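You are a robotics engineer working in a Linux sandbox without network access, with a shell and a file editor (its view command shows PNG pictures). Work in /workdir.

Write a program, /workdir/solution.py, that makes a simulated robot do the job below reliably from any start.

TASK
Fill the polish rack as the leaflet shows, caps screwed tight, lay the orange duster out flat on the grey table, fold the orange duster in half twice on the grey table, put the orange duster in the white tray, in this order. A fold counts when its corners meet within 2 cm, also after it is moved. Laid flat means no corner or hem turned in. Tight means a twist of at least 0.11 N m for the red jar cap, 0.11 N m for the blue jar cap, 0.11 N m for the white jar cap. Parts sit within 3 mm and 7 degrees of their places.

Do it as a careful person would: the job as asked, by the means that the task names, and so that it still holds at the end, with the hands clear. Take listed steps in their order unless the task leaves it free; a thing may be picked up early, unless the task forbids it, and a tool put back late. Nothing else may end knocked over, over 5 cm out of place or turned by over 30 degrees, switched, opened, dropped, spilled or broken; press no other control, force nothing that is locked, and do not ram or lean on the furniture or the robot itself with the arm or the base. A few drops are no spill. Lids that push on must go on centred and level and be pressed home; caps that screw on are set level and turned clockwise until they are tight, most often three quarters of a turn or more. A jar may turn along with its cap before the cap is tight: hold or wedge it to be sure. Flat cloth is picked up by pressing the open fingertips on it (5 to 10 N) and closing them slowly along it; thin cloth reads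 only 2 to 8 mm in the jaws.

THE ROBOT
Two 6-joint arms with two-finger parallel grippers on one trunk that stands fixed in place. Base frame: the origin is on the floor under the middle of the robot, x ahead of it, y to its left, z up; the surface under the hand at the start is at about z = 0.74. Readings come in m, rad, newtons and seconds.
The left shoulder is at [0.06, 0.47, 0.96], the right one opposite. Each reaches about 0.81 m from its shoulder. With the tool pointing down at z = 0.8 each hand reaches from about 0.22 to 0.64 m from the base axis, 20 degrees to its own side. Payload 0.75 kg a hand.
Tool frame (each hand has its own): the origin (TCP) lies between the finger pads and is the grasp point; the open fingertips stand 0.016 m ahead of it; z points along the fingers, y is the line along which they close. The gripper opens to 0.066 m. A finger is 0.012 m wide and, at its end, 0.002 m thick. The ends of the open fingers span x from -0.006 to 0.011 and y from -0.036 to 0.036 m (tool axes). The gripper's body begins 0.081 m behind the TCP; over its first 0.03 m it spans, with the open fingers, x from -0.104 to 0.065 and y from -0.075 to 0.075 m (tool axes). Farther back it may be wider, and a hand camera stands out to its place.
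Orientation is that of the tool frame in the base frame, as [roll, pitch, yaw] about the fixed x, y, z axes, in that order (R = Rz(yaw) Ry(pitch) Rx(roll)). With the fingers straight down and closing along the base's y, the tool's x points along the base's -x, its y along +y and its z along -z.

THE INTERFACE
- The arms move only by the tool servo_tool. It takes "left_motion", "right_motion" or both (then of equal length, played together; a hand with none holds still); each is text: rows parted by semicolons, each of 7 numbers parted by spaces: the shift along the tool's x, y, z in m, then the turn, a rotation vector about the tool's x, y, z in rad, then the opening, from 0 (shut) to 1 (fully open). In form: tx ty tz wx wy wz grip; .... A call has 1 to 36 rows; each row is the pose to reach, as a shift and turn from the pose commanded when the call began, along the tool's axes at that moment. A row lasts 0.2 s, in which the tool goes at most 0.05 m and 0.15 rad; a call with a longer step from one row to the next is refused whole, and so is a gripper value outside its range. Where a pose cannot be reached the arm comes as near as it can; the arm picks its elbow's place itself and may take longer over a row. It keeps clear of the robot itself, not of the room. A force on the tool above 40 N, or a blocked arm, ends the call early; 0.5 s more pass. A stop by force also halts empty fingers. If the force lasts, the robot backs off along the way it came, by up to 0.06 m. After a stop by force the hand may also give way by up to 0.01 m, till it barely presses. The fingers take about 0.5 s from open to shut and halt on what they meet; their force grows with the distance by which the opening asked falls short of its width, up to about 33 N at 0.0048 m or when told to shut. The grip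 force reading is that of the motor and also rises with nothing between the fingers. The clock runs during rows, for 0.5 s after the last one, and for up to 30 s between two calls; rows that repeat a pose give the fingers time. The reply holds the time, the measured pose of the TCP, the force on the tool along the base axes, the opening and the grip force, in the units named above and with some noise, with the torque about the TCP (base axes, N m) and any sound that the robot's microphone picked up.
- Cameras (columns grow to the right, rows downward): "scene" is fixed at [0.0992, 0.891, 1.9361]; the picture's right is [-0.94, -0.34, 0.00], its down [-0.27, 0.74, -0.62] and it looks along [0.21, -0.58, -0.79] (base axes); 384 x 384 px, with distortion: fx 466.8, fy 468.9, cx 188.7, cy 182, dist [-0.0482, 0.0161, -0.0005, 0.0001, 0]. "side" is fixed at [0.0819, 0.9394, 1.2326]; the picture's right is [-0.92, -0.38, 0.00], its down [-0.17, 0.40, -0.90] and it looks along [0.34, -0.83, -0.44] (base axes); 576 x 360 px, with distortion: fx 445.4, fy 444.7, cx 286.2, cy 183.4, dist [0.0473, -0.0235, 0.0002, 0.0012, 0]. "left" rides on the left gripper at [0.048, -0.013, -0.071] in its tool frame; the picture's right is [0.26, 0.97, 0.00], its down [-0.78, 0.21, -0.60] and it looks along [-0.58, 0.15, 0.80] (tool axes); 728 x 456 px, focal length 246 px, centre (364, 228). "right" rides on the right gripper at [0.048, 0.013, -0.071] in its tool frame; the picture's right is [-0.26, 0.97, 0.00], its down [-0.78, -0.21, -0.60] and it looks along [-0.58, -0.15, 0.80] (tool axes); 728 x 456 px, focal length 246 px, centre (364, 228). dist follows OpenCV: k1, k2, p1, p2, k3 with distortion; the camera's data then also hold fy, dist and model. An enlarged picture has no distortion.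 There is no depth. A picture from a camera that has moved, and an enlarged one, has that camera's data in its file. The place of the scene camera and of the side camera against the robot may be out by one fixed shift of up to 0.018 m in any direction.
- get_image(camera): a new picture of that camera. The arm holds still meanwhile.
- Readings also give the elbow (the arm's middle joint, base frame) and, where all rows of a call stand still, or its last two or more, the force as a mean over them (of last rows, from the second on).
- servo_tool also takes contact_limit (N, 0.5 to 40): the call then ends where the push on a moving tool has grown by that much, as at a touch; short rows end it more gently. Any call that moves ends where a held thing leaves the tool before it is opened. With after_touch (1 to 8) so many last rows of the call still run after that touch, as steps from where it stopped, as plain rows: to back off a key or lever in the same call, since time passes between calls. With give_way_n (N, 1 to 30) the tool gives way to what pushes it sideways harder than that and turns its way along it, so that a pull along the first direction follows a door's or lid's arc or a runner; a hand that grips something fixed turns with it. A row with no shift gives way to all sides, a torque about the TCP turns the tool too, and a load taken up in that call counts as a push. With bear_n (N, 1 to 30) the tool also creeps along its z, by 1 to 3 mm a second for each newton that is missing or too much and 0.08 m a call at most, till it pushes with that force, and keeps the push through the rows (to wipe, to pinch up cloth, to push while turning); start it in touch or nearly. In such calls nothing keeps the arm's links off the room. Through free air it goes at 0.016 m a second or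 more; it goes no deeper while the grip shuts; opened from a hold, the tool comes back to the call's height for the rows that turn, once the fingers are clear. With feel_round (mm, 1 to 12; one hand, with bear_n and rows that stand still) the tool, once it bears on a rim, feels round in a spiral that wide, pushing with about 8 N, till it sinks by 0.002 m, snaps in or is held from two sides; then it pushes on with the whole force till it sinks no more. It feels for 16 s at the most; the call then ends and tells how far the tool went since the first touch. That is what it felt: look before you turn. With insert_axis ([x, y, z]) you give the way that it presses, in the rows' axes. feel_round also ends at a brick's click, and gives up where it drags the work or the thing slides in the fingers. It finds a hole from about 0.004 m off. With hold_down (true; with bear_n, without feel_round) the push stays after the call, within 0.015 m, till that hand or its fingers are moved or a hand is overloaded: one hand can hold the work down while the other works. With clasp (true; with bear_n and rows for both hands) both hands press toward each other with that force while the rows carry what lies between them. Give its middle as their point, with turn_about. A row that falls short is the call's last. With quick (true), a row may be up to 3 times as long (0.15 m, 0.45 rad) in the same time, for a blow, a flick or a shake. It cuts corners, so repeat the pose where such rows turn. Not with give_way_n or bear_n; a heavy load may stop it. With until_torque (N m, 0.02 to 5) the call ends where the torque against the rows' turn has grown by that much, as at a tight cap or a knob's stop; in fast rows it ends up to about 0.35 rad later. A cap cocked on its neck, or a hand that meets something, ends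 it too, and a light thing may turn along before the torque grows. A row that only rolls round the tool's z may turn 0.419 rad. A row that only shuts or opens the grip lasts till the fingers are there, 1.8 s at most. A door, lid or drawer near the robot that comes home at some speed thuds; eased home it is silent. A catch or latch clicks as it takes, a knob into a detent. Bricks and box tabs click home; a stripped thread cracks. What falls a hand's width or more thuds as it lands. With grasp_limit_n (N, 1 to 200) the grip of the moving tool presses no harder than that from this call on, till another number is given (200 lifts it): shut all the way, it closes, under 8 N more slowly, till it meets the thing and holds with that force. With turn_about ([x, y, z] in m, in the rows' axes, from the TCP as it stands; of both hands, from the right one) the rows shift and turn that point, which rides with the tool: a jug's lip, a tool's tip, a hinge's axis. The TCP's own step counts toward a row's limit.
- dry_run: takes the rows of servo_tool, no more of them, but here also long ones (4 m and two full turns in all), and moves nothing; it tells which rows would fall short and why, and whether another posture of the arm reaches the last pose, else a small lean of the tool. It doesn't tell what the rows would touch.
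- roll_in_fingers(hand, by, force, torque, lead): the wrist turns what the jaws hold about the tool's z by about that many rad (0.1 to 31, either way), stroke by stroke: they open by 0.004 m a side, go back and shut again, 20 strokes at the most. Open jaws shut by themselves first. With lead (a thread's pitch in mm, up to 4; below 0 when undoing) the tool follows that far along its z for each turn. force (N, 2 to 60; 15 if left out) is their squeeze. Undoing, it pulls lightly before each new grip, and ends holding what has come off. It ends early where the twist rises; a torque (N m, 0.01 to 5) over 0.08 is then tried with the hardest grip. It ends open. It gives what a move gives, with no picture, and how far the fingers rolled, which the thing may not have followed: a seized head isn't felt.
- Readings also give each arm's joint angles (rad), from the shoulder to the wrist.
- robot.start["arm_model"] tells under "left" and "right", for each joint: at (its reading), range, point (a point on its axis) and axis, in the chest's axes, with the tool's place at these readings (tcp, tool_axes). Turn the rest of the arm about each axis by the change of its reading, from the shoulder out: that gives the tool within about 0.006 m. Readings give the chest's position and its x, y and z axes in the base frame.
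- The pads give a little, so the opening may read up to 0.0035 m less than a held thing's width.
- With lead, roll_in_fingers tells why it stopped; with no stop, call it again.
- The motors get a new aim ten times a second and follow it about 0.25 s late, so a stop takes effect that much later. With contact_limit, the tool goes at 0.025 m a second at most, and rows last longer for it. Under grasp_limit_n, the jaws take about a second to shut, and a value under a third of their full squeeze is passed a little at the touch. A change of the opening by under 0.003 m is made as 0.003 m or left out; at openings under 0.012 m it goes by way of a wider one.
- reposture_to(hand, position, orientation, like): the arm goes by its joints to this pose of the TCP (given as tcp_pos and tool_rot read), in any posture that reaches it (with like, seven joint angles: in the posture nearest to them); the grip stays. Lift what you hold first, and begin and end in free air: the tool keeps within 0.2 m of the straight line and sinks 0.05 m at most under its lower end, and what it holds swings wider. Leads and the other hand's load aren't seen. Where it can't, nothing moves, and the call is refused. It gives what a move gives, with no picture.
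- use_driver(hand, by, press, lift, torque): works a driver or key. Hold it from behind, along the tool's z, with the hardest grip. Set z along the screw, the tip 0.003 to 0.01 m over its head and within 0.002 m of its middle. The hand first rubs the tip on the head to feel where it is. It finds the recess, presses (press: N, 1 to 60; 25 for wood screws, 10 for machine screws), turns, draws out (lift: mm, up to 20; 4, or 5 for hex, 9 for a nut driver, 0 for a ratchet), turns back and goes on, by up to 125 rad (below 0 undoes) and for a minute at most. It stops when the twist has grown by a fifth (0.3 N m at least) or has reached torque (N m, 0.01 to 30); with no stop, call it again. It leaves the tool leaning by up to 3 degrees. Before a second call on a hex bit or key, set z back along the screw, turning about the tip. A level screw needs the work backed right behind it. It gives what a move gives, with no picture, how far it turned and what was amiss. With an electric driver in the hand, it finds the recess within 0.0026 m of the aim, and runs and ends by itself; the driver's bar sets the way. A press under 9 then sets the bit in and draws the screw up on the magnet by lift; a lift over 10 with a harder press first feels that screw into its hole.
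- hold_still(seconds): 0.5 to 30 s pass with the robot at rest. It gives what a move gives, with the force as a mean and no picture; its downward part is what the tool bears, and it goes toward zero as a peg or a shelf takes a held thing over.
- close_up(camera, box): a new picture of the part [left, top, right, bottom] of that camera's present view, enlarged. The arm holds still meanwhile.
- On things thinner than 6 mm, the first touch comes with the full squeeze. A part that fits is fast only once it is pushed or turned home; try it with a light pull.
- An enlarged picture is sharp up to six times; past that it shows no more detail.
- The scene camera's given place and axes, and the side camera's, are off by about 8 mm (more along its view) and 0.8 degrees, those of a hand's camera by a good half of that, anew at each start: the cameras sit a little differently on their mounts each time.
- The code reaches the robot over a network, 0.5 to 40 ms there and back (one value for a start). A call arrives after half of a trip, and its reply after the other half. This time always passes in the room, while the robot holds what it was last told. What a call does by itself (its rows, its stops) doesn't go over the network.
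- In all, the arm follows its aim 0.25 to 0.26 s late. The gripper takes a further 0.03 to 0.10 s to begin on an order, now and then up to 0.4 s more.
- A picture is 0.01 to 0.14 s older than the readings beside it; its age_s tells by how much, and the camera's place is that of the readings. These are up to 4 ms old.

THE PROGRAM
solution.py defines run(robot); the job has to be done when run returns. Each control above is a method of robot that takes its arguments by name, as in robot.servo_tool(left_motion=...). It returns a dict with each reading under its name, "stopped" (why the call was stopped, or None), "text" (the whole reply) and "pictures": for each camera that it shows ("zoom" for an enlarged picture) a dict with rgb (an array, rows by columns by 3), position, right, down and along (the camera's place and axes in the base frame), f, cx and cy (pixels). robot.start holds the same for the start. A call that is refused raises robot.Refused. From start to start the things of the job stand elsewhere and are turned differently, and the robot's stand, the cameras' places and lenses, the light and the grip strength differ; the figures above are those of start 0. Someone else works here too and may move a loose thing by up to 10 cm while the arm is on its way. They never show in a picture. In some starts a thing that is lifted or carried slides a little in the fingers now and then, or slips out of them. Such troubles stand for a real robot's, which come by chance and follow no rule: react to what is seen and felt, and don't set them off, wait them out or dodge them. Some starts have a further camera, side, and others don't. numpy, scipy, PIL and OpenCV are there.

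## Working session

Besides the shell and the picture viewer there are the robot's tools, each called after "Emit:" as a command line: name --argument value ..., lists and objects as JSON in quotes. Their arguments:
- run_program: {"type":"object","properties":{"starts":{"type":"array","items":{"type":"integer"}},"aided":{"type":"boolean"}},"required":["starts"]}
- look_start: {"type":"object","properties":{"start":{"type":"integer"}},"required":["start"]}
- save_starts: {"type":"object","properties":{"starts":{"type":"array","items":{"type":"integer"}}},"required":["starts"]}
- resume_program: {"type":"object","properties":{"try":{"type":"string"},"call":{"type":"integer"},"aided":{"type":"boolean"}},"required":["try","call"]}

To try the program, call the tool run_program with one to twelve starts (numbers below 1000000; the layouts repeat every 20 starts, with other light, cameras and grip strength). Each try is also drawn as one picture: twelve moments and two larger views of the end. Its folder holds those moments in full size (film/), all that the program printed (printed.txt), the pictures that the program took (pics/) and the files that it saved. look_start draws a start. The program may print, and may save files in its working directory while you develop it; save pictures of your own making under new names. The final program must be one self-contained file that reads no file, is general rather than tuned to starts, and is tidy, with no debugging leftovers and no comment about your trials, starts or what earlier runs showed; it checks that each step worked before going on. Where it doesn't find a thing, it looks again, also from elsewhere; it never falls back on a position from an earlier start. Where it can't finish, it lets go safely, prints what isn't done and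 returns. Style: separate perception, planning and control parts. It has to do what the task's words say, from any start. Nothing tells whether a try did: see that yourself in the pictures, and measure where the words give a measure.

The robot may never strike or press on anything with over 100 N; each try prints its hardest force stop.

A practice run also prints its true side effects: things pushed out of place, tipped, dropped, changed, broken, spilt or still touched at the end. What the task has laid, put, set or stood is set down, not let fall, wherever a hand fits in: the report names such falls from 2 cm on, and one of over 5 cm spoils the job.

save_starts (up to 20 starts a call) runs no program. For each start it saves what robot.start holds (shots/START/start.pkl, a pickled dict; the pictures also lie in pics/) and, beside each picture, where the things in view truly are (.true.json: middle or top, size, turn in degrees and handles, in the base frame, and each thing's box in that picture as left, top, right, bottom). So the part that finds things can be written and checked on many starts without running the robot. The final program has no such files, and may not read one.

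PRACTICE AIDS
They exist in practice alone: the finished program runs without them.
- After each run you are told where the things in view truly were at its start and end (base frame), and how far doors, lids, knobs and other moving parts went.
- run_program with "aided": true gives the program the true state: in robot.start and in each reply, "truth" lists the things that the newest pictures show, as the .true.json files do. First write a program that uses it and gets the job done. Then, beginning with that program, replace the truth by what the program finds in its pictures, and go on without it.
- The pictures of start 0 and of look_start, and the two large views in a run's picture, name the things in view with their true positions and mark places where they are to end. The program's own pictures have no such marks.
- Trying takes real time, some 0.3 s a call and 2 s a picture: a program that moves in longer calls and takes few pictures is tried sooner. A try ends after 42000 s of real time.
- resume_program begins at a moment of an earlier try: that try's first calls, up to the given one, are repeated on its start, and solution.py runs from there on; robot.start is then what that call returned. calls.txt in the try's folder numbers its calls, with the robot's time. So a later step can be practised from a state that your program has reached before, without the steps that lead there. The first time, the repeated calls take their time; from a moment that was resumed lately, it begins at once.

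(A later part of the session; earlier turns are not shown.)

```bash
cd /workdir && cat src/l_cloth_job.py
```

```text
MAT_SIZE = (0.27, 0.29, MAT - TABLE)
CORNER_GAP = 0.02


class DusterWork:
    """Lays the duster out flat between the mat and the dish, folds it twice and puts it in the tray."""

    def __init__(self, bench):
        self.bench, self.body = bench, bench.body
        self.left, self.right = self.arms = bench.body.arms
        self.mat = self.edge = self.front = self.homes = self.trail = None
        self.chance = np.random.default_rng(0)

    def boxes(self):
        placed = [(self.bench.rack, RACK_SIZE), (self.bench.rack @ pose(position=POCKET_X * X), (0.052, 0.25, 0.071)),
                  (self.mat, MAT_SIZE), (self.bench.dish, DISH.size), (self.bench.tray, TRAY.size)]
        return [box for box in placed if box[0] is not None]

    def zone(self):
        return along_outline(rectangle(self.front[0] + SIDE / 2, self.front[1], 0.32, 0.3, TABLE), 0.05)[0]

    def free_corner(self):
        """Where the table's near edge meets the line of the mat's right edge."""
        for side, aside in itertools.product((None, X, -Y), (0.23, 0.3)):
            start = at_height(self.bench.rack[:3, 3], TABLE) - [0.13, aside - 0.04, 0]
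            view = self.bench.view_of(self.left, start + rectangle(-0.06, 0.02, 0.24, 0.2, 0), side)
            runs = [bare_run(view, start, direction) for direction in (-X, Y)]
            if None not in runs and 0.05 < runs[0] < 0.3 and runs[1] < aside - 0.04:
                return start + [-runs[0], runs[1], 0]
        raise Setback("the free part of the table was not found")

    def slide(self, pattern, frame, goal):
        """Takes the dish or the tray by its right wall and slides it to a goal; returns where it then stands."""
        for _ in range(3):
            ahead = heading(wrap(bearing(frame[:3, 0]), 2 * np.pi / pattern.turns))
            turn = wrap(bearing(goal[:3, 0]) - bearing(ahead), 2 * np.pi / pattern.turns)
            if norm((goal - frame)[:2, 3]) < 0.018 and abs(turn) < 0.09:
                break
            motion = pose(rot(turn * Z), at_height(goal[:3, 3] - rot(turn * Z) @ frame[:3, 3], 0))
            inward = np.cross(Z, ahead)
            inner = at_height(frame[:3, 3] - (pattern.size[1] / 2 - 0.018) * inward - 0.078 * ahead, TABLE + 0.011)
            hold = min(pinch_stances(self.right, inner, inward, 0, 0.032, [], motion=motion), key=lambda option: option[0])[1]
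            self.hover({self.right: hold}, 0.06, 0.032)
            self.body.move({self.right: hold}, speed=0.06, rest=1)
            self.body.set_grip([self.right], 0, grasp_limit_n=25)
            self.body.move({self.right: shifted(hold, 0.004 * Z)}, speed=0.03, pressing=True)
            self.body.move({self.right: shifted(motion @ hold, 0.004 * Z)}, speed=0.06, turn_rate=0.25, pressing=True)
            self.body.move({self.right: motion @ hold}, speed=0.03, rest=1, pressing=True)
            self.body.set_grip([self.right], 0.024)
            self.withdraw({self.right: UPRIGHT})
            frame = self.bench.locate(pattern, goal[:3, 3])
        return frame

    def draw_tray_near(self):
        """Slides the tray to just behind the dish, where the right hand reaches well."""
        near = pose(rot(-0.1 * Z), [apply(self.bench.dish, DISH.box())[:, 0].max() + 0.132, self.bench.dish[1, 3], TABLE])
        self.bench.tray = self.slide(TRAY, self.bench.locate(TRAY, self.bench.tray[:3, 3]), near)

    def make_room(self):
        """Finds the place for the duster, and slides the dish and the tray aside if that is too narrow."""
        self.edge, mat_side = self.free_corner()[:2]
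        self.mat = pose(position=[self.edge + 0.21, mat_side + MAT_SIZE[1] / 2, TABLE])
        self.bench.dish = self.bench.locate(DISH, self.bench.dish[:3, 3])
        self.bench.tray = self.bench.locate(TRAY, [self.edge + 0.39, mat_side - 0.52, TABLE])
        self.homes = self.bench.dish, self.bench.tray
        left_side = min(mat_side, 0.23)
        x, y = self.bench.dish[:2, 3]
        if apply(self.bench.dish, DISH.box())[:, 1].max() > left_side - 0.375:
            aside = pose(position=[min(x, self.edge + 0.135), left_side - 0.4 - DISH.size[1] / 2, TABLE])
            self.bench.dish = self.slide(DISH, self.bench.dish, aside)
        if apply(self.bench.tray, TRAY.box())[:, 1].max() > left_side - 0.375:
            self.draw_tray_near()
        y = left_side - 0.2
        farthest = min(arm.shoulder[0] + np.sqrt(0.67 ** 2 - (abs(y - arm.shoulder[1]) - SIDE / 2) ** 2) for arm in self.arms)
        self.front = np.array([max(self.edge + 0.045, min(0.33, farthest - SIDE)), y, TABLE])

    def put_back(self):
        """Slides the tray and the dish to where they stood."""
        dish, tray = self.homes
        self.bench.tray = self.slide(TRAY, self.bench.locate(TRAY, self.bench.tray[:3, 3]), tray)
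        self.bench.dish = self.slide(DISH, self.bench.locate(DISH, self.bench.dish[:3, 3]), dish)
        if max(norm((frame - home)[:2, 3]) for frame, home in zip((self.bench.dish, self.bench.tray), self.homes)) > 0.04:
            raise Setback("the dish or the tray is not back in its place")

    def survey(self, points=None, z=TABLE + THICKNESS):
        """The duster's outline, from views of both hands, until all of it has been seen."""
        points, views = self.zone() if points is None else points, []
        for arm in [self.right, self.left] * 3:
            if norm((np.mean(points, axis=0) - arm.shoulder)[:2]) < 0.78:
                views.append(self.bench.view_of(arm, points))
            spread = Spread(views, z) if views else None
            if spread is None or spread.area < 0.1 * SIDE ** 2:
                points = along_outline(rectangle(self.front[0] + 0.2, 0.25 * arm.sense, 0.4, 0.5, TABLE), 0.06)[0]
            elif len(views) > 1 and not len(spread.unseen):
                return spread
            else:
                points = np.vstack([spread.unseen[::3], spread.outline[::100 if len(spread.unseen) else 20]])
        if spread.area < 0.1 * SIDE ** 2:
            raise Setback("the duster was not found")
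        return spread

    def glide(self, ways, **options):
        """Takes the fingertips through waypoints, and goes on after a slip if the hands still hold the duster."""
        routes = {arm: route for arm, (_, route) in plan_ways({arm: arm.tool for arm in ways}, ways, self.boxes()).items()}
        if any(route is None for route in routes.values()):
            raise Setback("the hands cannot go their way")
        for _ in range(3):
            stopped = self.body.trace(routes, **options)
            if not stopped:
                return
            if "left the tool" not in stopped:
                break
            self.check_hold(ways)
            passed = np.argmin(sum(norm(route - arm.joints) for arm, route in routes.items()))
            routes = {arm: route[passed:] for arm, route in routes.items()}
        raise Setback("a move with the duster was cut short")

    def carry(self, legs, speed):
        for leg in legs:
            self.check_hold(leg)
            self.glide(leg, speed=speed, rest=2)

    def withdraw(self, aways):
        """Takes the hands up and a little to the side."""
        self.glide({arm: [(tip_of(arm.tool) + step, yaw_of(arm.tool), lean_of(arm.tool))
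                          for step in (0.015 * away + 0.02 * Z, 0.025 * away + 0.08 * Z)] for arm, away in aways.items()}, speed=0.12)

    def hover(self, goals, height=0.06, opening=FULL_OPENING):
        others = {arm: parking(arm) for arm in self.arms if arm not in goals}
        self.body.move({arm: shifted(frame, height * Z) for arm, frame in goals.items()} | others, grip=opening / FULL_OPENING)

    def pinch(self, goals, width, depth, thickest, roll=0.0):
        """Presses the open fingertips down and closes them slowly along the cloth, with a roll; returns the hands' poses."""
        self.hover(goals)
        goals = {arm: shifted(frame, (TABLE - apply(frame, [[0, y, FINGERTIP] for y in (-width / 2, width / 2)])[:, 2].min()) * Z)
                 for arm, frame in goals.items()}
        self.body.move({arm: shifted(frame, 0.03 * Z) for arm, frame in goals.items()}, speed=0.1, grip=width / FULL_OPENING)
        self.body.move({arm: shifted(frame, 0.012 * Z) for arm, frame in goals.items()}, speed=0.08, rest=1)
        for arm, frame in goals.items():
            self.body.line_up(arm, FINGERTIP * Z, tip_of(frame), -Z, 0.0015)
        self.body.move({arm: shifted(frame, -depth * Z) for arm, frame in goals.items()}, speed=0.05, rest=1, pressing=True)
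        gaps = [*np.arange(width - 0.008, 0.012, -0.008), 0, 0]
        closing = [[0, 0, 0, 0, 0, roll * min(1, (width - gap) / (width - 0.018)), gap / FULL_OPENING] for gap in gaps]
        if self.body.servo({arm: closing for arm in goals}, grasp_limit_n=FULL_FORCE)["stopped"]:
            self.body.set_grip(list(goals), 0)
        self.check_hold(goals, thickest)
        return {arm: arm.tool for arm in goals}

    def check_hold(self, arms, thickest=0.03):
        for arm in arms:
            if not 0.0012 < arm.opening < thickest:
                raise Setback(f"the {arm.side} hand has no good hold of the duster")

    def let_go(self):
        """Opens the hands and lifts them clear. If the duster is held up, one hand first makes way and the other lowers it."""
        other, arm = sorted(self.arms, key=lambda arm: arm.opening * (arm.grip == 0))
        place = self.front + [0.14, -0.1 * arm.sense, 0]
        with contextlib.suppress(Setback):
            if arm.grip == 0 and arm.opening > 0.0012 and tip_of(arm.tool)[2] > TABLE + 0.05:
                self.body.set_grip([other], 0.045)
                self.body.move({other: parking(other)})
                self.glide({arm: [(at_height(place, z), easy_yaw(arm, yaw_of(arm.tool), place), UPRIGHT)
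                                  for z in (tip_of(arm.tool)[2], TABLE + 0.045)]}, speed=0.12)
        self.body.set_grip(self.arms, 0.045)
        for arm in self.arms:
            with contextlib.suppress(Setback):
                if tip_of(arm.tool)[2] < TABLE + 0.08:
                    self.withdraw({arm: -0.5 * arm.sense * Y})

    def open_on_table(self, aways, rise=0.004, opening=0.035):
        """Opens the hands that have laid the duster down, and draws them away."""
        self.body.move({arm: shifted(arm.tool, rise * Z) for arm in aways}, speed=0.02, grip=opening / FULL_OPENING, rest=2)
        self.withdraw(aways)

    def draw_out(self, arm):
        """Lifts the duster by the one hand that holds it, and lays it down in a line."""
        self.carry(line_legs(self.front, {arm: arm.tool}), 0.17)
        self.open_on_table({arm: UPRIGHT})

    def take_from(self, box, attempt):
        """Takes the duster out of the dish or the tray, if it lies there; later attempts reach deeper, nearer its middle."""
        heap = Spread([self.bench.view_of(self.right, apply(box, DISH.box(0.04)))], TABLE + 0.03)
        if heap.area < 0.05 * SIDE ** 2 or np.abs(apply(inv(box), heap.centre)[:2]).max() > 0.11:
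            return False
        outward = heap.outline[np.argmax(norm(heap.outline - heap.centre))] - heap.centre
        local = np.clip(apply(inv(box), heap.centre + 0.4 * 0.6 ** attempt * outward), -0.062, 0.062)
        tip = at_height(apply(box, local), TABLE + max(0.005, 0.011 - 0.003 * attempt))
        options = pinch_stances(self.right, tip, np.cross(outward, Z), 0.8, 0, self.boxes()[:2])
        goals = {self.right: min(options, key=lambda option: option[0])[1]}
        self.hover(goals, 0.09, 0.05)
        self.body.move(goals, speed=0.06, pressing=True)
        self.body.set_grip([self.right], 0, 4, grasp_limit_n=FULL_FORCE)
        self.draw_out(self.right)
        return True

    def shake_open(self, spread, misses):
        """Pinches the top layer with one hand, so that any folds fall open, and draws the duster out from there."""
        indices, likeness = spread.tips()
        tips = spread.at(indices[np.argsort(misses * self.chance.random(len(indices)) - likeness)])
        places = [spread.centre + share * (tip - spread.centre) for share in (self.chance.uniform(0.45, 0.7), 0.3) for tip in tips]
        pile = min(0.016, THICKNESS * SIDE ** 2 / spread.area)
        for place in filter(spread.covers, [*places, spread.centre]):
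            arm = min(self.arms, key=lambda arm: norm(arm.shoulder - place))
            inward = heading(bearing(spread.centre - place) + misses * self.chance.uniform(-1, 1))
            try:
                options = pinch_stances(arm, at_height(place + PINCH_WIDTH / 2 * inward, TABLE), inward, 1.0, PINCH_WIDTH, self.boxes())
            except Setback:
                continue
            self.pinch({arm: min(options, key=lambda option: option[0])[1]}, PINCH_WIDTH, min(0.006, 0.01 + 0.002 * misses - pile), 0.04)
            return self.draw_out(arm)
        raise Setback("the duster lies out of reach")

    def lay_by_hem(self, spread, misses):
        """Lifts the duster by a hem in both hands, lets it hang out, and draws it onto the table; tells whether it could."""
        for options, length, offset in hem_pinches(self.arms, spread, self.boxes())[misses:misses + 4]:
            legs_from = functools.partial(hem_legs, self.front, length, offset)
            try:
                goals = choose_hold(options, legs_from, self.boxes())
            except Setback:
                continue
            self.carry(legs_from(self.pinch(goals, PINCH_WIDTH, 0.005, 0.014)), 0.13)
            self.open_on_table({arm: -heading(0.2 * arm.sense) for arm in goals})
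            return True
        return False

    def crease_place(self):
        """Where the crease of the first fold is laid."""
        return np.array([max(0.345, self.edge + 0.045), self.front[1] + 0.028, TABLE])

    def ridge_hold(self, spread):
        """The poses that pinch up the duster's middle line; None unless it lies flat on the bare table, within reach."""
        if not spread.is_flat() or clearance(spread.outline, self.boxes()) < 0.004 or spread.outline[:, 0].min() < self.edge:
            return None
        far_left, far_right, near_left, near_right = corners = spread.corners()
        leftward = unit(far_left + near_left - far_right - near_right)
        away = np.cross(leftward, Z)
        tips = {arm: at_height(corners.mean(axis=0) - 0.001 * away - 0.105 * arm.sense * leftward, TABLE) for arm in self.arms}
        closing = rot(-RIDGE_SKEW * Z) @ away
        try:
            options = {arm: pinch_stances(arm, tip + RIDGE_WIDTH / 2 * closing, closing, 0, RIDGE_WIDTH, self.boxes() + fences(arm, tips))
                       for arm, tip in tips.items()}
            return choose_hold(options, functools.partial(ridge_legs, self.crease_place()), self.boxes())
        except Setback:
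            return None

    def spread_out(self, folded):
        """Takes the duster from where it is and lays it out again and again; returns the hold for folding it, once it is flat."""
        boxes, misses, stalls, area = [self.bench.dish], 0, 0, 0.0
        for _ in range(60):
            try:
                if boxes and self.take_from(boxes[0], misses):
                    misses = 0
                boxes = []
                spread = self.survey()
                hold = self.ridge_hold(spread)
                if hold:
                    return hold
                stalls, area = (stalls + 1) * (abs(spread.area - area) < 0.04 * SIDE ** 2), spread.area
                boxes = [box for box in (self.bench.dish, self.bench.tray) if np.abs(apply(inv(box), spread.centre)[:2]).max() < 0.1]
                if boxes:
                    continue
                stuck = (folded and area < 0.7 * SIDE ** 2) or stalls >= (2 if area < 0.95 * SIDE ** 2 else 5)
                if stuck or not self.lay_by_hem(spread, misses):
                    self.shake_open(spread, misses)
                    folded, stalls = False, 0
                misses = 0
            except Setback as setback:
                print(f"Trying again, as {setback}.")
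                misses += 1
                self.let_go()
        raise Setback("the duster would not lie flat")

    def fold_once(self, hold):
        """Pinches up the middle line with both hands, so that the halves hang side by side, and lays them down."""
        crease = self.crease_place()
        self.carry(ridge_legs(crease, self.pinch(hold, RIDGE_WIDTH, 0.005, 0.012, -RIDGE_SKEW)), 0.1)
        self.open_on_table({arm: -X for arm in hold})
        strip = self.survey(along_outline(rectangle(crease[0] + SIDE / 4, crease[1], 0.18, 0.3, TABLE), 0.05)[0], TABLE + 2 * THICKNESS)
        if not strip.is_rectangle(0.131, SIDE, 0.016):
            raise Setback("the first fold is not true")
        return strip

    def far_left_corner(self, expected):
        """The far left corner of the folded duster and the way its far hem runs, as the left hand sees them."""
        around = expected + rectangle(-0.06, -0.02, 0.2, 0.14, 0)
        for side in (Y, None):
            self.body.move({self.left: vantage(self.left, around, side)}, grip=1, rest=1)
            end = Spread([self.body.look(self.left)], TABLE + 0.007).left_end(expected)
            if end is not None:
                self.body.move({self.left: parking(self.left)})
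                return end
        raise Setback("the left end of the duster is not where it was")

    def fold_twice(self, strip):
        """Pinches the right end, draws the duster toward that arm's side, and takes this end over to the other one."""
        arm, (far_left, far_right, near_left, near_right) = self.right, strip.corners()
        way = unit(far_left + near_left - far_right - near_right)
        hem = strip.edge(far_right + END_INSET * np.cross(Z, way), way)
        room = strip.centre[1] - apply(self.bench.dish, DISH.box())[:, 1].max()
        back = np.clip(room - 0.065, 0, 0.16) * way
        legs_from = functools.partial(end_legs, way, back, far_left - back, way)
        options = {arm: pinch_stances(arm, at_height(hem + 0.044 * way, TABLE), way, 0, END_WIDTH, self.boxes(), (0.12, 0.3, 0.2))}
        starts = self.pinch(choose_hold(options, legs_from, self.boxes()), END_WIDTH, 0.005, 0.013)
        self.carry(legs_from(starts)[:1], 0.1)
        corner, onward = self.far_left_corner(far_left - back)
        self.carry(end_legs(way, back, corner, onward, starts)[1:], 0.1)
        self.open_on_table({arm: onward})
        self.trail = np.cross(onward, Z)
        return self.survey_stack(corner - SIDE / 4 * (onward + self.trail))

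    def shove(self, start, turn, end, width=0.05):
        """Presses the open fingertips lightly on the folded duster, turns it and slides it to a place."""
        arm, legs_from = self.right, functools.partial(shove_legs, turn, end)
        options = {arm: pinch_stances(arm, start, heading(arm.bearing_to(end) - turn + np.pi / 2), 0, 0, self.boxes()[:3])}
        goals = choose_hold(options, legs_from, self.boxes())
        self.hover(goals, 0.05, width)
        self.body.move({arm: shifted(goals[arm], 0.013 * Z)}, speed=0.08, rest=1)
        self.body.move(goals, speed=0.03, rest=1, pressing=True)
        self.glide(legs_from(goals)[0], speed=0.08, rest=1, pressing=True)
        self.withdraw({arm: UPRIGHT})

    def scoop(self, frame, crease):
        """Slides the lower fingertip along the table under a crease, while the upper one comes down on top."""
        arm, width, across = self.right, 0.056, frame[:3, 1] * np.sign(frame[2, 1])
        frame = shifted(frame, crease - 0.008 * self.trail + width / 2 * across - tip_of(frame))
        self.hover({arm: frame}, 0.05, width)
        self.body.move({arm: shifted(frame, 0.012 * Z)}, speed=0.08, rest=1)
        self.body.line_up(arm, FINGERTIP * Z, tip_of(frame), -Z, 0.0015)
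        self.body.move({arm: shifted(frame, -0.003 * Z)}, speed=0.04, rest=1, pressing=True)
        sliding = [(0.033 * share * self.trail - share * (width - 0.02) / 2 * across, width - share * (width - 0.02))
                   for share in np.minimum(np.arange(1, 9) / 7, 1)]
        for steps in (sliding, [(0.0055 * across, 0)] * 3):
            rows = [[*(shift @ frame[:3, :3]), 0, 0, 0, gap / FULL_OPENING] for shift, gap in steps]
            self.body.servo({arm: rows}, grasp_limit_n=FULL_FORCE)

    def tow(self, stack):
        """Scoops the duster up by the crease of its first fold, and draws it into the tray."""
        arm, legs_from = self.right, functools.partial(tow_legs, self.bench.tray, self.trail)
        crease = at_height(stack.edge(stack.centre - SIDE / 4 * self.trail, self.trail), TABLE)
        options = pinch_stances(arm, crease + 0.013 * self.trail + 0.019 * Z, self.trail, 0, 0, self.boxes(), (SCOOP_TILT, 0.65, 0.55))
        self.scoop(choose_hold({arm: options}, legs_from, self.boxes())[arm], crease)
        self.carry(legs_from({arm: arm.tool}), 0.06)
        self.trail = square_to(self.bench.tray, Y)
        self.open_on_table({arm: -self.trail}, 0.01, 0.04)

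    def side_view(self, target, azimuth, lowest):
        """An enlarged picture of a point from low down at one side."""
        for swing, arm in itertools.product((0, 0.2, -0.2), sorted(self.arms, key=lambda arm: norm(target + 0.2 * heading(azimuth) - arm.shoulder))):
            frame = low_vantage(arm, target, azimuth + swing, self.boxes(), lowest)
            if frame is not None:
                self.hover({arm: frame})
                self.body.move({arm: frame}, rest=2)
                view = self.body.look(arm, target + rectangle(0, 0, 0.06, 0.06, 0.008), 0.005)
                self.body.move({arm: shifted(frame, 0.06 * Z)})
                return view
        raise Setback("the duster's corners cannot be seen from the side")

    def corner_gap(self, stack, lowest):
        """How far apart the four corners of the folded duster lie, seen from two sides; infinite if they do not show."""
        outward = self.trail + np.cross(Z, self.trail)
        corner = stack.outline[np.argmax(stack.outline @ outward)] - 0.004 * outward - 0.002 * Z
        return layer_gap([self.side_view(corner, bearing(self.trail) + turn, lowest) for turn in (0.35, 1.92)], corner, outward)

    def survey_stack(self, place, z=TABLE):
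        stack = self.survey(along_outline(rectangle(*place[:2], 0.2, 0.2, z), 0.04)[0], z + 3 * THICKNESS)
        self.trail = stack.axis(self.trail)
        if not stack.is_rectangle(0.13, 0.13, 0.022):
            raise Setback("the folded duster is not square")
        return stack

    def bring_beside_tray(self, stack):
        """Slides the folded duster to the left of the tray, with the crease of its first fold toward the tray."""
        self.draw_tray_near()
        place = self.bench.tray[:3, 3] + [-0.04, 0.265, 0]
        place[0] = min(place[0], self.right.shoulder[0] + np.sqrt(0.66 ** 2 - (place[1] - self.right.shoulder[1]) ** 2))
        for _ in range(4):
            turn, off = wrap(np.pi / 2 - 0.1 - bearing(self.trail)), norm((stack.centre - place)[:2])
            if abs(turn) < 0.2 and off < 0.02:
                break
            self.shove(at_height(stack.centre, TABLE + 0.011), turn, at_height(place, TABLE + 0.011))
            trail, self.trail = self.trail, rot(turn * Z) @ self.trail
            stack = self.survey_stack(place)
            if off > 0.1 and norm((stack.centre - place)[:2]) > 0.8 * off:
                self.trail = stack.axis(trail)
        return stack

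    def put_away(self, stack):
        self.tow(stack)
        self.bench.tray = self.bench.locate(TRAY, self.bench.tray[:3, 3])
        stack = self.survey_stack(self.bench.tray[:3, 3], TABLE + 0.004)
        if np.abs(apply(inv(self.bench.tray), stack.outline)[:, :2]).max() > TRAY.size[0] / 2 - 0.003:
            raise Setback("the duster is not within the tray's walls")
        return stack

    def fold_and_put_away(self):
        """Does the three steps in their order, and begins anew with laying out whenever one of them goes wrong.

        The corners are to meet with a millimetre to spare, less after many attempts. The last attempts put away any fold.
        """
        for attempt in range(30):
            allowed = min(CORNER_GAP - 0.0012 + 0.00005 * attempt, CORNER_GAP) if attempt < 27 else np.inf
            hold = self.spread_out(attempt > 0)
            try:
                stack = self.bring_beside_tray(self.fold_twice(self.fold_once(hold)))
                on_table = self.corner_gap(stack, 0.35)
                if on_table > allowed + 0.0003:
                    raise Setback("its corners do not meet")
                in_tray = self.corner_gap(self.put_away(stack), 0.45)
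                if in_tray > allowed:
                    raise Setback("its corners came apart on the way into the tray")
                return max(on_table - 0.0003, in_tray) <= CORNER_GAP
            except Setback as setback:
                print(f"Laying the duster out again, as {setback}.")
                self.let_go()
        return False

    def finish(self):
        self.make_room()
        try:
            if not self.fold_and_put_away():
                raise Setback("the duster would not stay folded with its corners together")
        finally:
            self.let_go()
            self.put_back()
```

```bash
cd /workdir && cat src/g_corners.py src/i_ways.py; cat exp/r6.py; cat dev/t90.py
```

```text
def edge_support(field, angle, *stretches):
    """How well an edge runs from each pixel at an angle, anticlockwise from the right, in the weakest of some stretches."""
    way, supports = np.array([np.cos(angle), -np.sin(angle)]), []
    agreement = field @ line_vectors(way[None])[0].astype(np.float32)
    for near, far in stretches:
        line = 20 + np.linspace(near, far, 24)[:, None] * way
        columns, rows = np.maximum(1 - np.abs(line.T[..., None] - np.arange(41)), 0)
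        supports.append(cv2.filter2D(agreement, -1, rows.T @ columns / len(line)))
    return np.min(supports, axis=0)


def band_ends(colours, seen):
    """The right ends of hems in a picture of 0.25 mm pixels, and how likely each is to be real.

    A hem shows as a band, more strongly coloured than the cloth's faces, whose lower edge meets its end at an angle.
    """
    shades = np.log(cv2.GaussianBlur(colours, (0, 0), 0.8) + 0.05)
    slopes = cv2.Sobel(shades, -1, 1, 0) + 1j * cv2.Sobel(shades, -1, 0, 1)
    power = (np.abs(slopes) ** 2).mean(axis=2)
    lines = 2 * (slopes ** 2).mean(axis=2) / (power + cv2.dilate(power, np.ones((3, 3))) + 0.013)
    field = np.dstack([lines.real, lines.imag]).astype(np.float32)
    ends = {a: edge_support(field, np.radians(a), (2.5, 6), (6, 10), (8, 13)) - ((a - 92) / 90) ** 2 for a in range(60, 131, 10)}
    lower = {b: edge_support(field, np.radians(b), (3, 9), (9, 17)) + 0.1 for b in range(140, 231, 10)}
    angles = [(a, b) for a in ends for b in lower if 70 <= b - a <= 120]
    fits = np.array([0.8 * np.minimum(ends[a], lower[b]) + 0.1 * (ends[a] + lower[b]) for a, b in angles])
    fit = fits.max(axis=0) * seen
    found = []
    for row, column in zip(*np.nonzero((fit == cv2.dilate(fit, np.ones((9, 9)))) & (fit > 0.35))):
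        a, b = np.radians(angles[fits[:, row, column].argmax()])
        axes = np.array([[np.cos(b), -np.sin(b)], [np.cos(a), -np.sin(a)]])
        band, above, below, beyond = (pixels(shades, np.mgrid[u:u + length, v:v + height].T @ axes + [column + 0.5, row + 0.5]).mean(axis=(0, 1))
                                      for u, length, v, height in ((4, 18, 4, 8), (4, 16, 19, 4), (2, 14, -6, 4), (-6, 4, 3, 9)))
        evidence = 10 * fit[row, column] + (12 * band - 2 * above - 5 * beyond) @ [1, 0, -1] + 1.3 * np.tanh((band - below).sum()) - 16.5
        if evidence > -3 and orangeness(np.exp(band) - 0.05, 1) > 0:
            found.append([*([column, row] + 8 * axes[1]), 1 / (1 + np.exp(-evidence))])
    found = np.reshape(found, (-1, 3))
    return found[:, :2], found[:, 2]


def lowest_end(colours, seen):
    """The end of the lowest hem in such a picture, if any: where the outline first steps up, even if only a sliver shows."""
    tint = cv2.GaussianBlur(colours[..., 0] - colours[..., 2], (0, 0), 0.7)
    rows = np.maximum.accumulate(np.clip(tint[::-1] / 0.15 - 1.1, 0, 1)).sum(axis=0)
    bulge = rows - uniform_filter1d(rows, 17)
    steps = np.column_stack([np.arange(len(rows)) + 0.5, rows])[(bulge == maximum_filter1d(bulge, 13)) & (bulge > 0.8)]
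    return [step - [0, 8.5] for step in steps if pixels(seen, step[None]).all()][:1]


def hem_ends(view, corner, outward):
    """The lines of sight to the ends of the hems that face the camera at a corner of the folded duster, and their likelihoods."""
    across = unit(np.cross(Z, view.eye - corner))
    axes = 0.00025 * np.array([across * np.sign(across @ outward), -Z])
    origin = corner - [160, 160] @ axes
    points = origin + np.mgrid[:280, :280].T @ axes
    colours = (view.colours(points) / view.white()).astype(np.float32)
    seen = cv2.erode((view.sees(points) & (norm(points - corner) < 0.043)).astype(np.uint8), np.ones((21, 21)), borderValue=0)
    places, likelihoods = band_ends(colours, seen)
    for place in lowest_end(colours, seen):
        others = norm(places - place) > 7
        places, likelihoods = np.vstack([place, places[others]]), np.append(1, likelihoods[others])
    return origin + places @ axes - view.eye, likelihoods


def layer_corners(views, sights):
    """Up to four distinct points at which lines of sight from two views meet; one view may be a little too high or low."""
    (rays_a, likely_a), (rays_b, likely_b), (eye_a, eye_b) = *sights, (view.eye for view in views)
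    crossing = np.cross(rays_a[:, None], rays_b)[..., 2:]
    on_a = eye_a + rays_a[:, None] * np.cross(eye_b - eye_a, rays_b)[:, 2:] / crossing
    on_b = eye_b + rays_b * np.cross(eye_b - eye_a, rays_a)[:, None, 2:] / crossing
    best = 0.0, []
    for offset in np.arange(-0.005, 0.0051, 0.0005):
        merits = np.sqrt(np.outer(likely_a, likely_b)) / (1 + (((on_a - on_b)[..., 2] - offset) / 0.0015) ** 4)
        total, points = -(offset / 0.008) ** 2, []
        for pair in sorted(zip(*linear_sum_assignment(merits, maximize=True)), key=lambda pair: -merits[pair]):
            if merits[pair] > 0.2 and len(points) < 4 and all(norm(on_a[pair] - point) > 0.005 for point in points):
                total, points = total + merits[pair], [*points, on_a[pair]]
        if total > best[0]:
            best = total, points
    return np.reshape(best[1], (-1, 3))


def layer_gap(views, corner, outward):
    """The greatest level distance between the corners of the folded duster's layers.

    It is infinite unless all four corners show, three of them in both views. What only one view shows counts with a margin.
    """
    sights = [hem_ends(view, corner, outward) for view in views]
    corners, clear = layer_corners(views, sights), [rays[likelihoods > 0.6] for rays, likelihoods in sights]
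    one_more = any((norm(np.cross(corners - view.eye, unit(ray))) > 0.005).all() for view, rays in zip(views, clear) for ray in rays)
    if len(corners) + one_more < 4:
        return np.inf
    groups = [corners] + [rays * (1 if len(corners) == 4 else 1.1) for rays in clear]
    return max(norm((points[:, None] - points)[..., :2]).max(initial=0) for points in groups)


# The jaws pinch and lay the first fold askew, which leaves the upper half a little to the left, as the second fold needs it.
RIDGE_WIDTH, RIDGE_SKEW, RIDGE_TWIST = 0.046, 0.17, 0.25
# The pinch for the second fold is this far from the far hem.
END_WIDTH, END_INSET = 0.054, 0.05
PINCH_WIDTH = 0.042
SCOOP_TILT = 0.75
# The hands' way when they lay the duster down, as distance to go and height: its lower hem is dragged out first.
DRAW = [(0.275, 0.235), (0.235, 0.215), (0.19, 0.19), (0.15, 0.15), (0.11, 0.11), (0.075, 0.075), (0.04, 0.04), (0.0, 0.016)]
# The same for the duster that hangs from its middle line, with the hands' lean.
DRAW_DOUBLED = [(0.2, 0.146, 0.21), (0.16, 0.124, 0.32), (0.11, 0.096, 0.42), (0.07, 0.071, 0.56), (0.035, 0.043, 0.7), (0.0, 0.016, 0.7)]
# The way of the folded duster's crease over the tray, as distance before the tray's middle and height.
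TOW = [(0.14, 0.08), (0.09, 0.085), (0.05, 0.085), (0.015, 0.075), (-0.018, 0.055), (-0.051, 0.024)]


def line_legs(front, starts):
    """Lifts the duster in one hand, then lays it down in a line that runs away from the robot."""
    (arm, start), = starts.items()
    tip, yaw = tip_of(start), yaw_of(start)

    def over(x, z):
        place = front + [x + 0.01, arm.sense * (0.08 - 0.55 * x), z]
        return place, easy_yaw(arm, yaw, place), UPRIGHT

    return [{arm: [(at_height(tip, TABLE + z), easy_yaw(arm, yaw, tip), UPRIGHT) for z in (0.2, 0.38)] + [over(0.03, 0.38)]},
            {arm: [over(*step) for step in ((0.05, 0.3), (0.1, 0.22), (0.15, 0.14), (0.21, 0.07), (0.26, 0.035))]}]


def hem_legs(front, length, offset, starts):
    """Lifts the duster by a hem and draws the hands `length` apart, then lays it down toward the robot.

    The hands are `offset` to the left of the hem's middle.
    """
    left, right = map(tip_of, starts.values())
    span, middle = left - right, (left + right) / 2
    turn, height = wrap(np.pi / 2 - bearing(span)), 0.29 if abs(offset) < 0.01 else 0.33

    def waypoint(arm, centre, share=1.0, landing=0.0):
        yaw, toward = yaw_of(starts[arm]), arm.sense * heading(bearing(span) + share * turn)
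        twist = wrap(np.pi / 2 - yaw - turn, np.pi) + 0.2 * arm.sense
        gap = norm(span) + min(1, 3 * share) * max(0, length - norm(span))
        lean = (0.35 * share + 4 * max(0, 0.21 - gap)) * toward + landing * (0.65 * heading(0.2 * arm.sense) - 0.35 * toward)
        return centre - gap / 2 * toward, yaw + share * turn + (share + landing) / 2 * twist, lean

    end = front + [0.014, offset, 0]
    run = min(within_reach(arm, waypoint(arm, end + [0.3, 0, height])[0])[0] for arm in starts) - end[0]
    rise = end + [run, 0, height] - middle
    lift = [(middle + rise * [share ** 2, share ** 2, np.sin(share * np.pi / 2)], share) for share in np.arange(1, 8) / 7]
    draw = [(end + [x * run / 0.3, 0, z], 1, min(1, 1.15 - 4 * x)) for x, z in DRAW]
    return [{arm: [waypoint(arm, *step) for step in leg] for arm in starts} for leg in (lift, draw)]


def ridge_legs(end, starts):
    """Lifts the duster by its middle line, then lays both halves down with that line at `end`."""
    left, right = map(tip_of, starts.values())

    def waypoint(arm, x, z, lean):
        yaw = yaw_of(starts[arm]) + wrap(np.pi / 2 - yaw_of(starts[arm]), np.pi) + RIDGE_TWIST
        return end + [x, -arm.sense * norm(left - right) / 2, z], yaw, lean * X + 0.3 * arm.sense * Y

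    return [{arm: [(at_height(tip_of(start), TABLE + z), yaw_of(start), lean_of(start)) for z in (0.03, 0.11, 0.15)]
             + [waypoint(arm, 0.2, 0.16, 0.21)] for arm, start in starts.items()},
            {arm: [waypoint(arm, *step) for step in DRAW_DOUBLED] for arm in starts}]


def end_legs(way, back, corner, onward, starts):
    """Lifts the end of the duster that lies along `way` and draws it `back`, then takes it over to the other end's corner."""
    (arm, start), = starts.items()
    tip, yaw, lean = tip_of(start), yaw_of(start), lean_of(start)
    end = at_height(corner + (END_INSET + 0.004) * np.cross(Z, onward) - 0.048 * onward, TABLE + 0.022)
    turn = wrap(bearing(onward) - bearing(way))

    def waypoint(share):
        rise = 0.1 * (np.sin(np.pi * share) if share < 0.5 else 2 * np.sqrt(share * (1 - share)))
        return (1 - share) * (tip - back) + share * end + rise * Z, yaw + share * turn, (1 - share) * lean - share * 0.6 * onward

    return [{arm: [(tip + step, yaw, lean) for step in (0.04 * Z, 0.065 * Z - 0.4 * back, 0.08 * Z - back + 0.03 * way)]},
            {arm: [waypoint(share) for share in (0.3, 0.45, 0.6, 0.7, 0.8, 0.9, 0.96)]}, {arm: [waypoint(1)]}]


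def shove_legs(turn, end, starts):
    """Turns the fingertips where they press, while they begin to slide to a point."""
    (arm, start), = starts.items()
    tip, yaw = at_height(tip_of(start), end[2]), yaw_of(start)
    return [{arm: [(tip + share ** 2 * (end - tip), yaw + turn * min(1, 1.8 * share), UPRIGHT) for share in np.arange(1, 8) / 7]}]


def tow_legs(tray, trail, starts):
    """Lifts the folded duster's crease and draws it over the tray's left wall, so that the duster never hangs."""
    (arm, start), = starts.items()
    tip, yaw = at_height(tip_of(start), TABLE), yaw_of(start)
    back = square_to(tray, Y)
    lane, turn = at_height(tray[:3, 3] - 0.01 * np.cross(Z, back), TABLE), wrap(bearing(back) - bearing(trail))
    return [{arm: [(tip + 0.04 * Z, yaw, SCOOP_TILT * trail)]
             + [(lane + y * back + z * Z, yaw + turn, SCOOP_TILT * back) for y, z in TOW if y < (tip - lane) @ back]}]


def hem_pinches(arms, spread, boxes):
    """Pairs of places on the crumpled duster that the hands can pinch, the best first.

    Each comes as the hands' options, how far apart to draw them, and how far left of the hem's middle they then are.
    """
    found = []
    for (merit, handles, length), sense in itertools.product(spread.handle_pairs()[:8], (1, -1)):
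        span = sense * (handles[0][0] - handles[1][0])
        turn, own = abs(wrap(np.pi / 2 - bearing(span))), dict(zip(arms, handles[::sense]))
        tips = {arm: inner - PINCH_WIDTH / 2 * inward for arm, (inner, inward, _) in own.items()}
        with contextlib.suppress(Setback):
            if turn < 1.8:
                options = {arm: pinch_stances(arm, *own[arm], PINCH_WIDTH, boxes + fences(arm, tips), (0, 0.15)) for arm in arms}
                cost = sum(min(cost for cost, _ in stances) for stances in options.values())
                offset = 0 if length else sense * max(0, 0.225 - norm(span)) / 2
                found.append((merit * np.exp(-0.2 * cost - 0.08 * turn), options, length, offset))
    return [plan[1:] for plan in sorted(found, key=lambda plan: -plan[0])]


# whole job; the cloth sequence again and again with random settings of the first fold
exec(open('/workdir/exp/lg.py').read())
SOFT=float(globals().get('SOFT',110)); MINUTES=SOFT+10
rng=np.random.default_rng(start_no()+5); ROLL=TWIST=SLANT=SPAN=0
_ck=checkpoint
def checkpoint(n,w):
    if n.startswith(('flat','part')): _ck(n,w)
_rl=ridge_legs
def ridge_legs(end,starts):
    legs=_rl(end,starts)
    for a in starts:
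        f=lambda p,y,l:(p+(-SLANT*(p[0]-end[0])-a.sense*SPAN)*Y,y+TWIST,l)
        legs[0][a][-1]=f(*legs[0][a][-1]); legs[1][a]=[f(*q) for q in legs[1][a]]
    return legs
_pn=DusterWork.pinch
def pinch(w,g,width,depth,thickest,roll=0.): return _pn(w,g,width,depth,thickest,roll+ROLL if roll else 0.)
DusterWork.pinch=pinch
_rh=DusterWork.ridge_hold
def ridge_hold(w,sp):
    global RIDGE_SKEW,RIDGE_WIDTH,ROLL,TWIST,SLANT,SPAN
    RIDGE_WIDTH,RIDGE_SKEW=[(.046,.17),(.052,.19)][rng.integers(2)]; TWIST=rng.choice([0,.25]); SLANT=rng.choice([0,.25]); SPAN=rng.choice([0,.003])
    note('par',[RIDGE_WIDTH*1000,TWIST,SLANT,SPAN*1000]); h=_rh(w,sp)
    if sp.is_flat() and not h: say('NOHOLD',D.rec['par'])
    return h
DusterWork.ridge_hold=ridge_hold
def again(w):
    for attempt in range(40):
        hold=w.spread_out(attempt>0); say('par',np.round(D.rec['par'],3).tolist())
        try:
            stack=w.fold_twice(w.fold_once(hold))
            if true_max()>24: D.rec['shove']=D.rec['f2']; raise Setback('skip')
            stack=w.bring_beside_tray(stack); w.corner_gap(stack,.35)
            if true_max()>20.5: raise Setback('table gate')
            w.corner_gap(w.put_away(stack),.45); say('DONE',offs()); flush('done')
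        except Setback as e: say('FAIL',D.stage,e); flush(e); w.let_go()
        if time.time()-D.t0>60*SOFT: return True
DusterWork.fold_and_put_away=again
_pb=DusterWork.put_back
def put_back(w):
    global MINUTES
    MINUTES+=30; D.stage='back'; _pb(w)
DusterWork.put_back=put_back
def main(robot):
    begin(robot)
    try: job(robot)
    except Cap: say('cap')
"""gate outcomes with pictures: t90.py RUNGLOB condition"""
import sys; sys.path.insert(0,'/workdir/dev')
from t65 import *
import t65
rows=[]; ims=[]
for name,V,C,c,t,stage in items(sys.argv[1]):
    P,w=both(V,c,t); n=len(P); true=width(C); o=t+np.cross(Z,t); g=1000*t65.layer_gap([V[20],V[110]],c,o); rows.append((stage,n,true,g,name))
    if len(sys.argv)>2 and eval(sys.argv[2]):
        d=C-C[0]; print(name,stage,'true %.1f gate %.1f n%d'%(true,g,n),'out',(1000*d@t).round()[1:],'side',(1000*d@np.cross(Z,t)).round()[1:])
        ims+=[pic(V[20],c,t,P,'%s %.0f/%.0f n%d'%(name,true,min(g,99),n)),pic(V[110],c,t,P,stage)]
pickle.dump(CACHE,open(CF,'wb'))
for st in ('shove','tow'):
    r=np.array([x[2:4] for x in rows if x[0]==st]); good=r[:,0]<=20; ok=r[:,1]<19.3
    print(st,len(r),'good',good.sum(),'clearly good',(r[:,0]<18.5).sum(),'accepted',ok.sum(),'false acc',(ok&~good).sum(),'clearly good rejected',(~ok&(r[:,0]<18.5)).sum(),'of which inf',(np.isinf(r[:,1])&(r[:,0]<18.5)).sum())
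k=int(sys.argv[3]) if len(sys.argv)>3 else 0
if ims:
    print(len(ims)//2); ims=ims[24*k:24*k+24]
    while len(ims)%6: ims.append(ims[0]*0)
    cv2.imwrite('/workdir/view/m.png',np.vstack([np.hstack(ims[i:i+6]) for i in range(0,len(ims),6)]))
```

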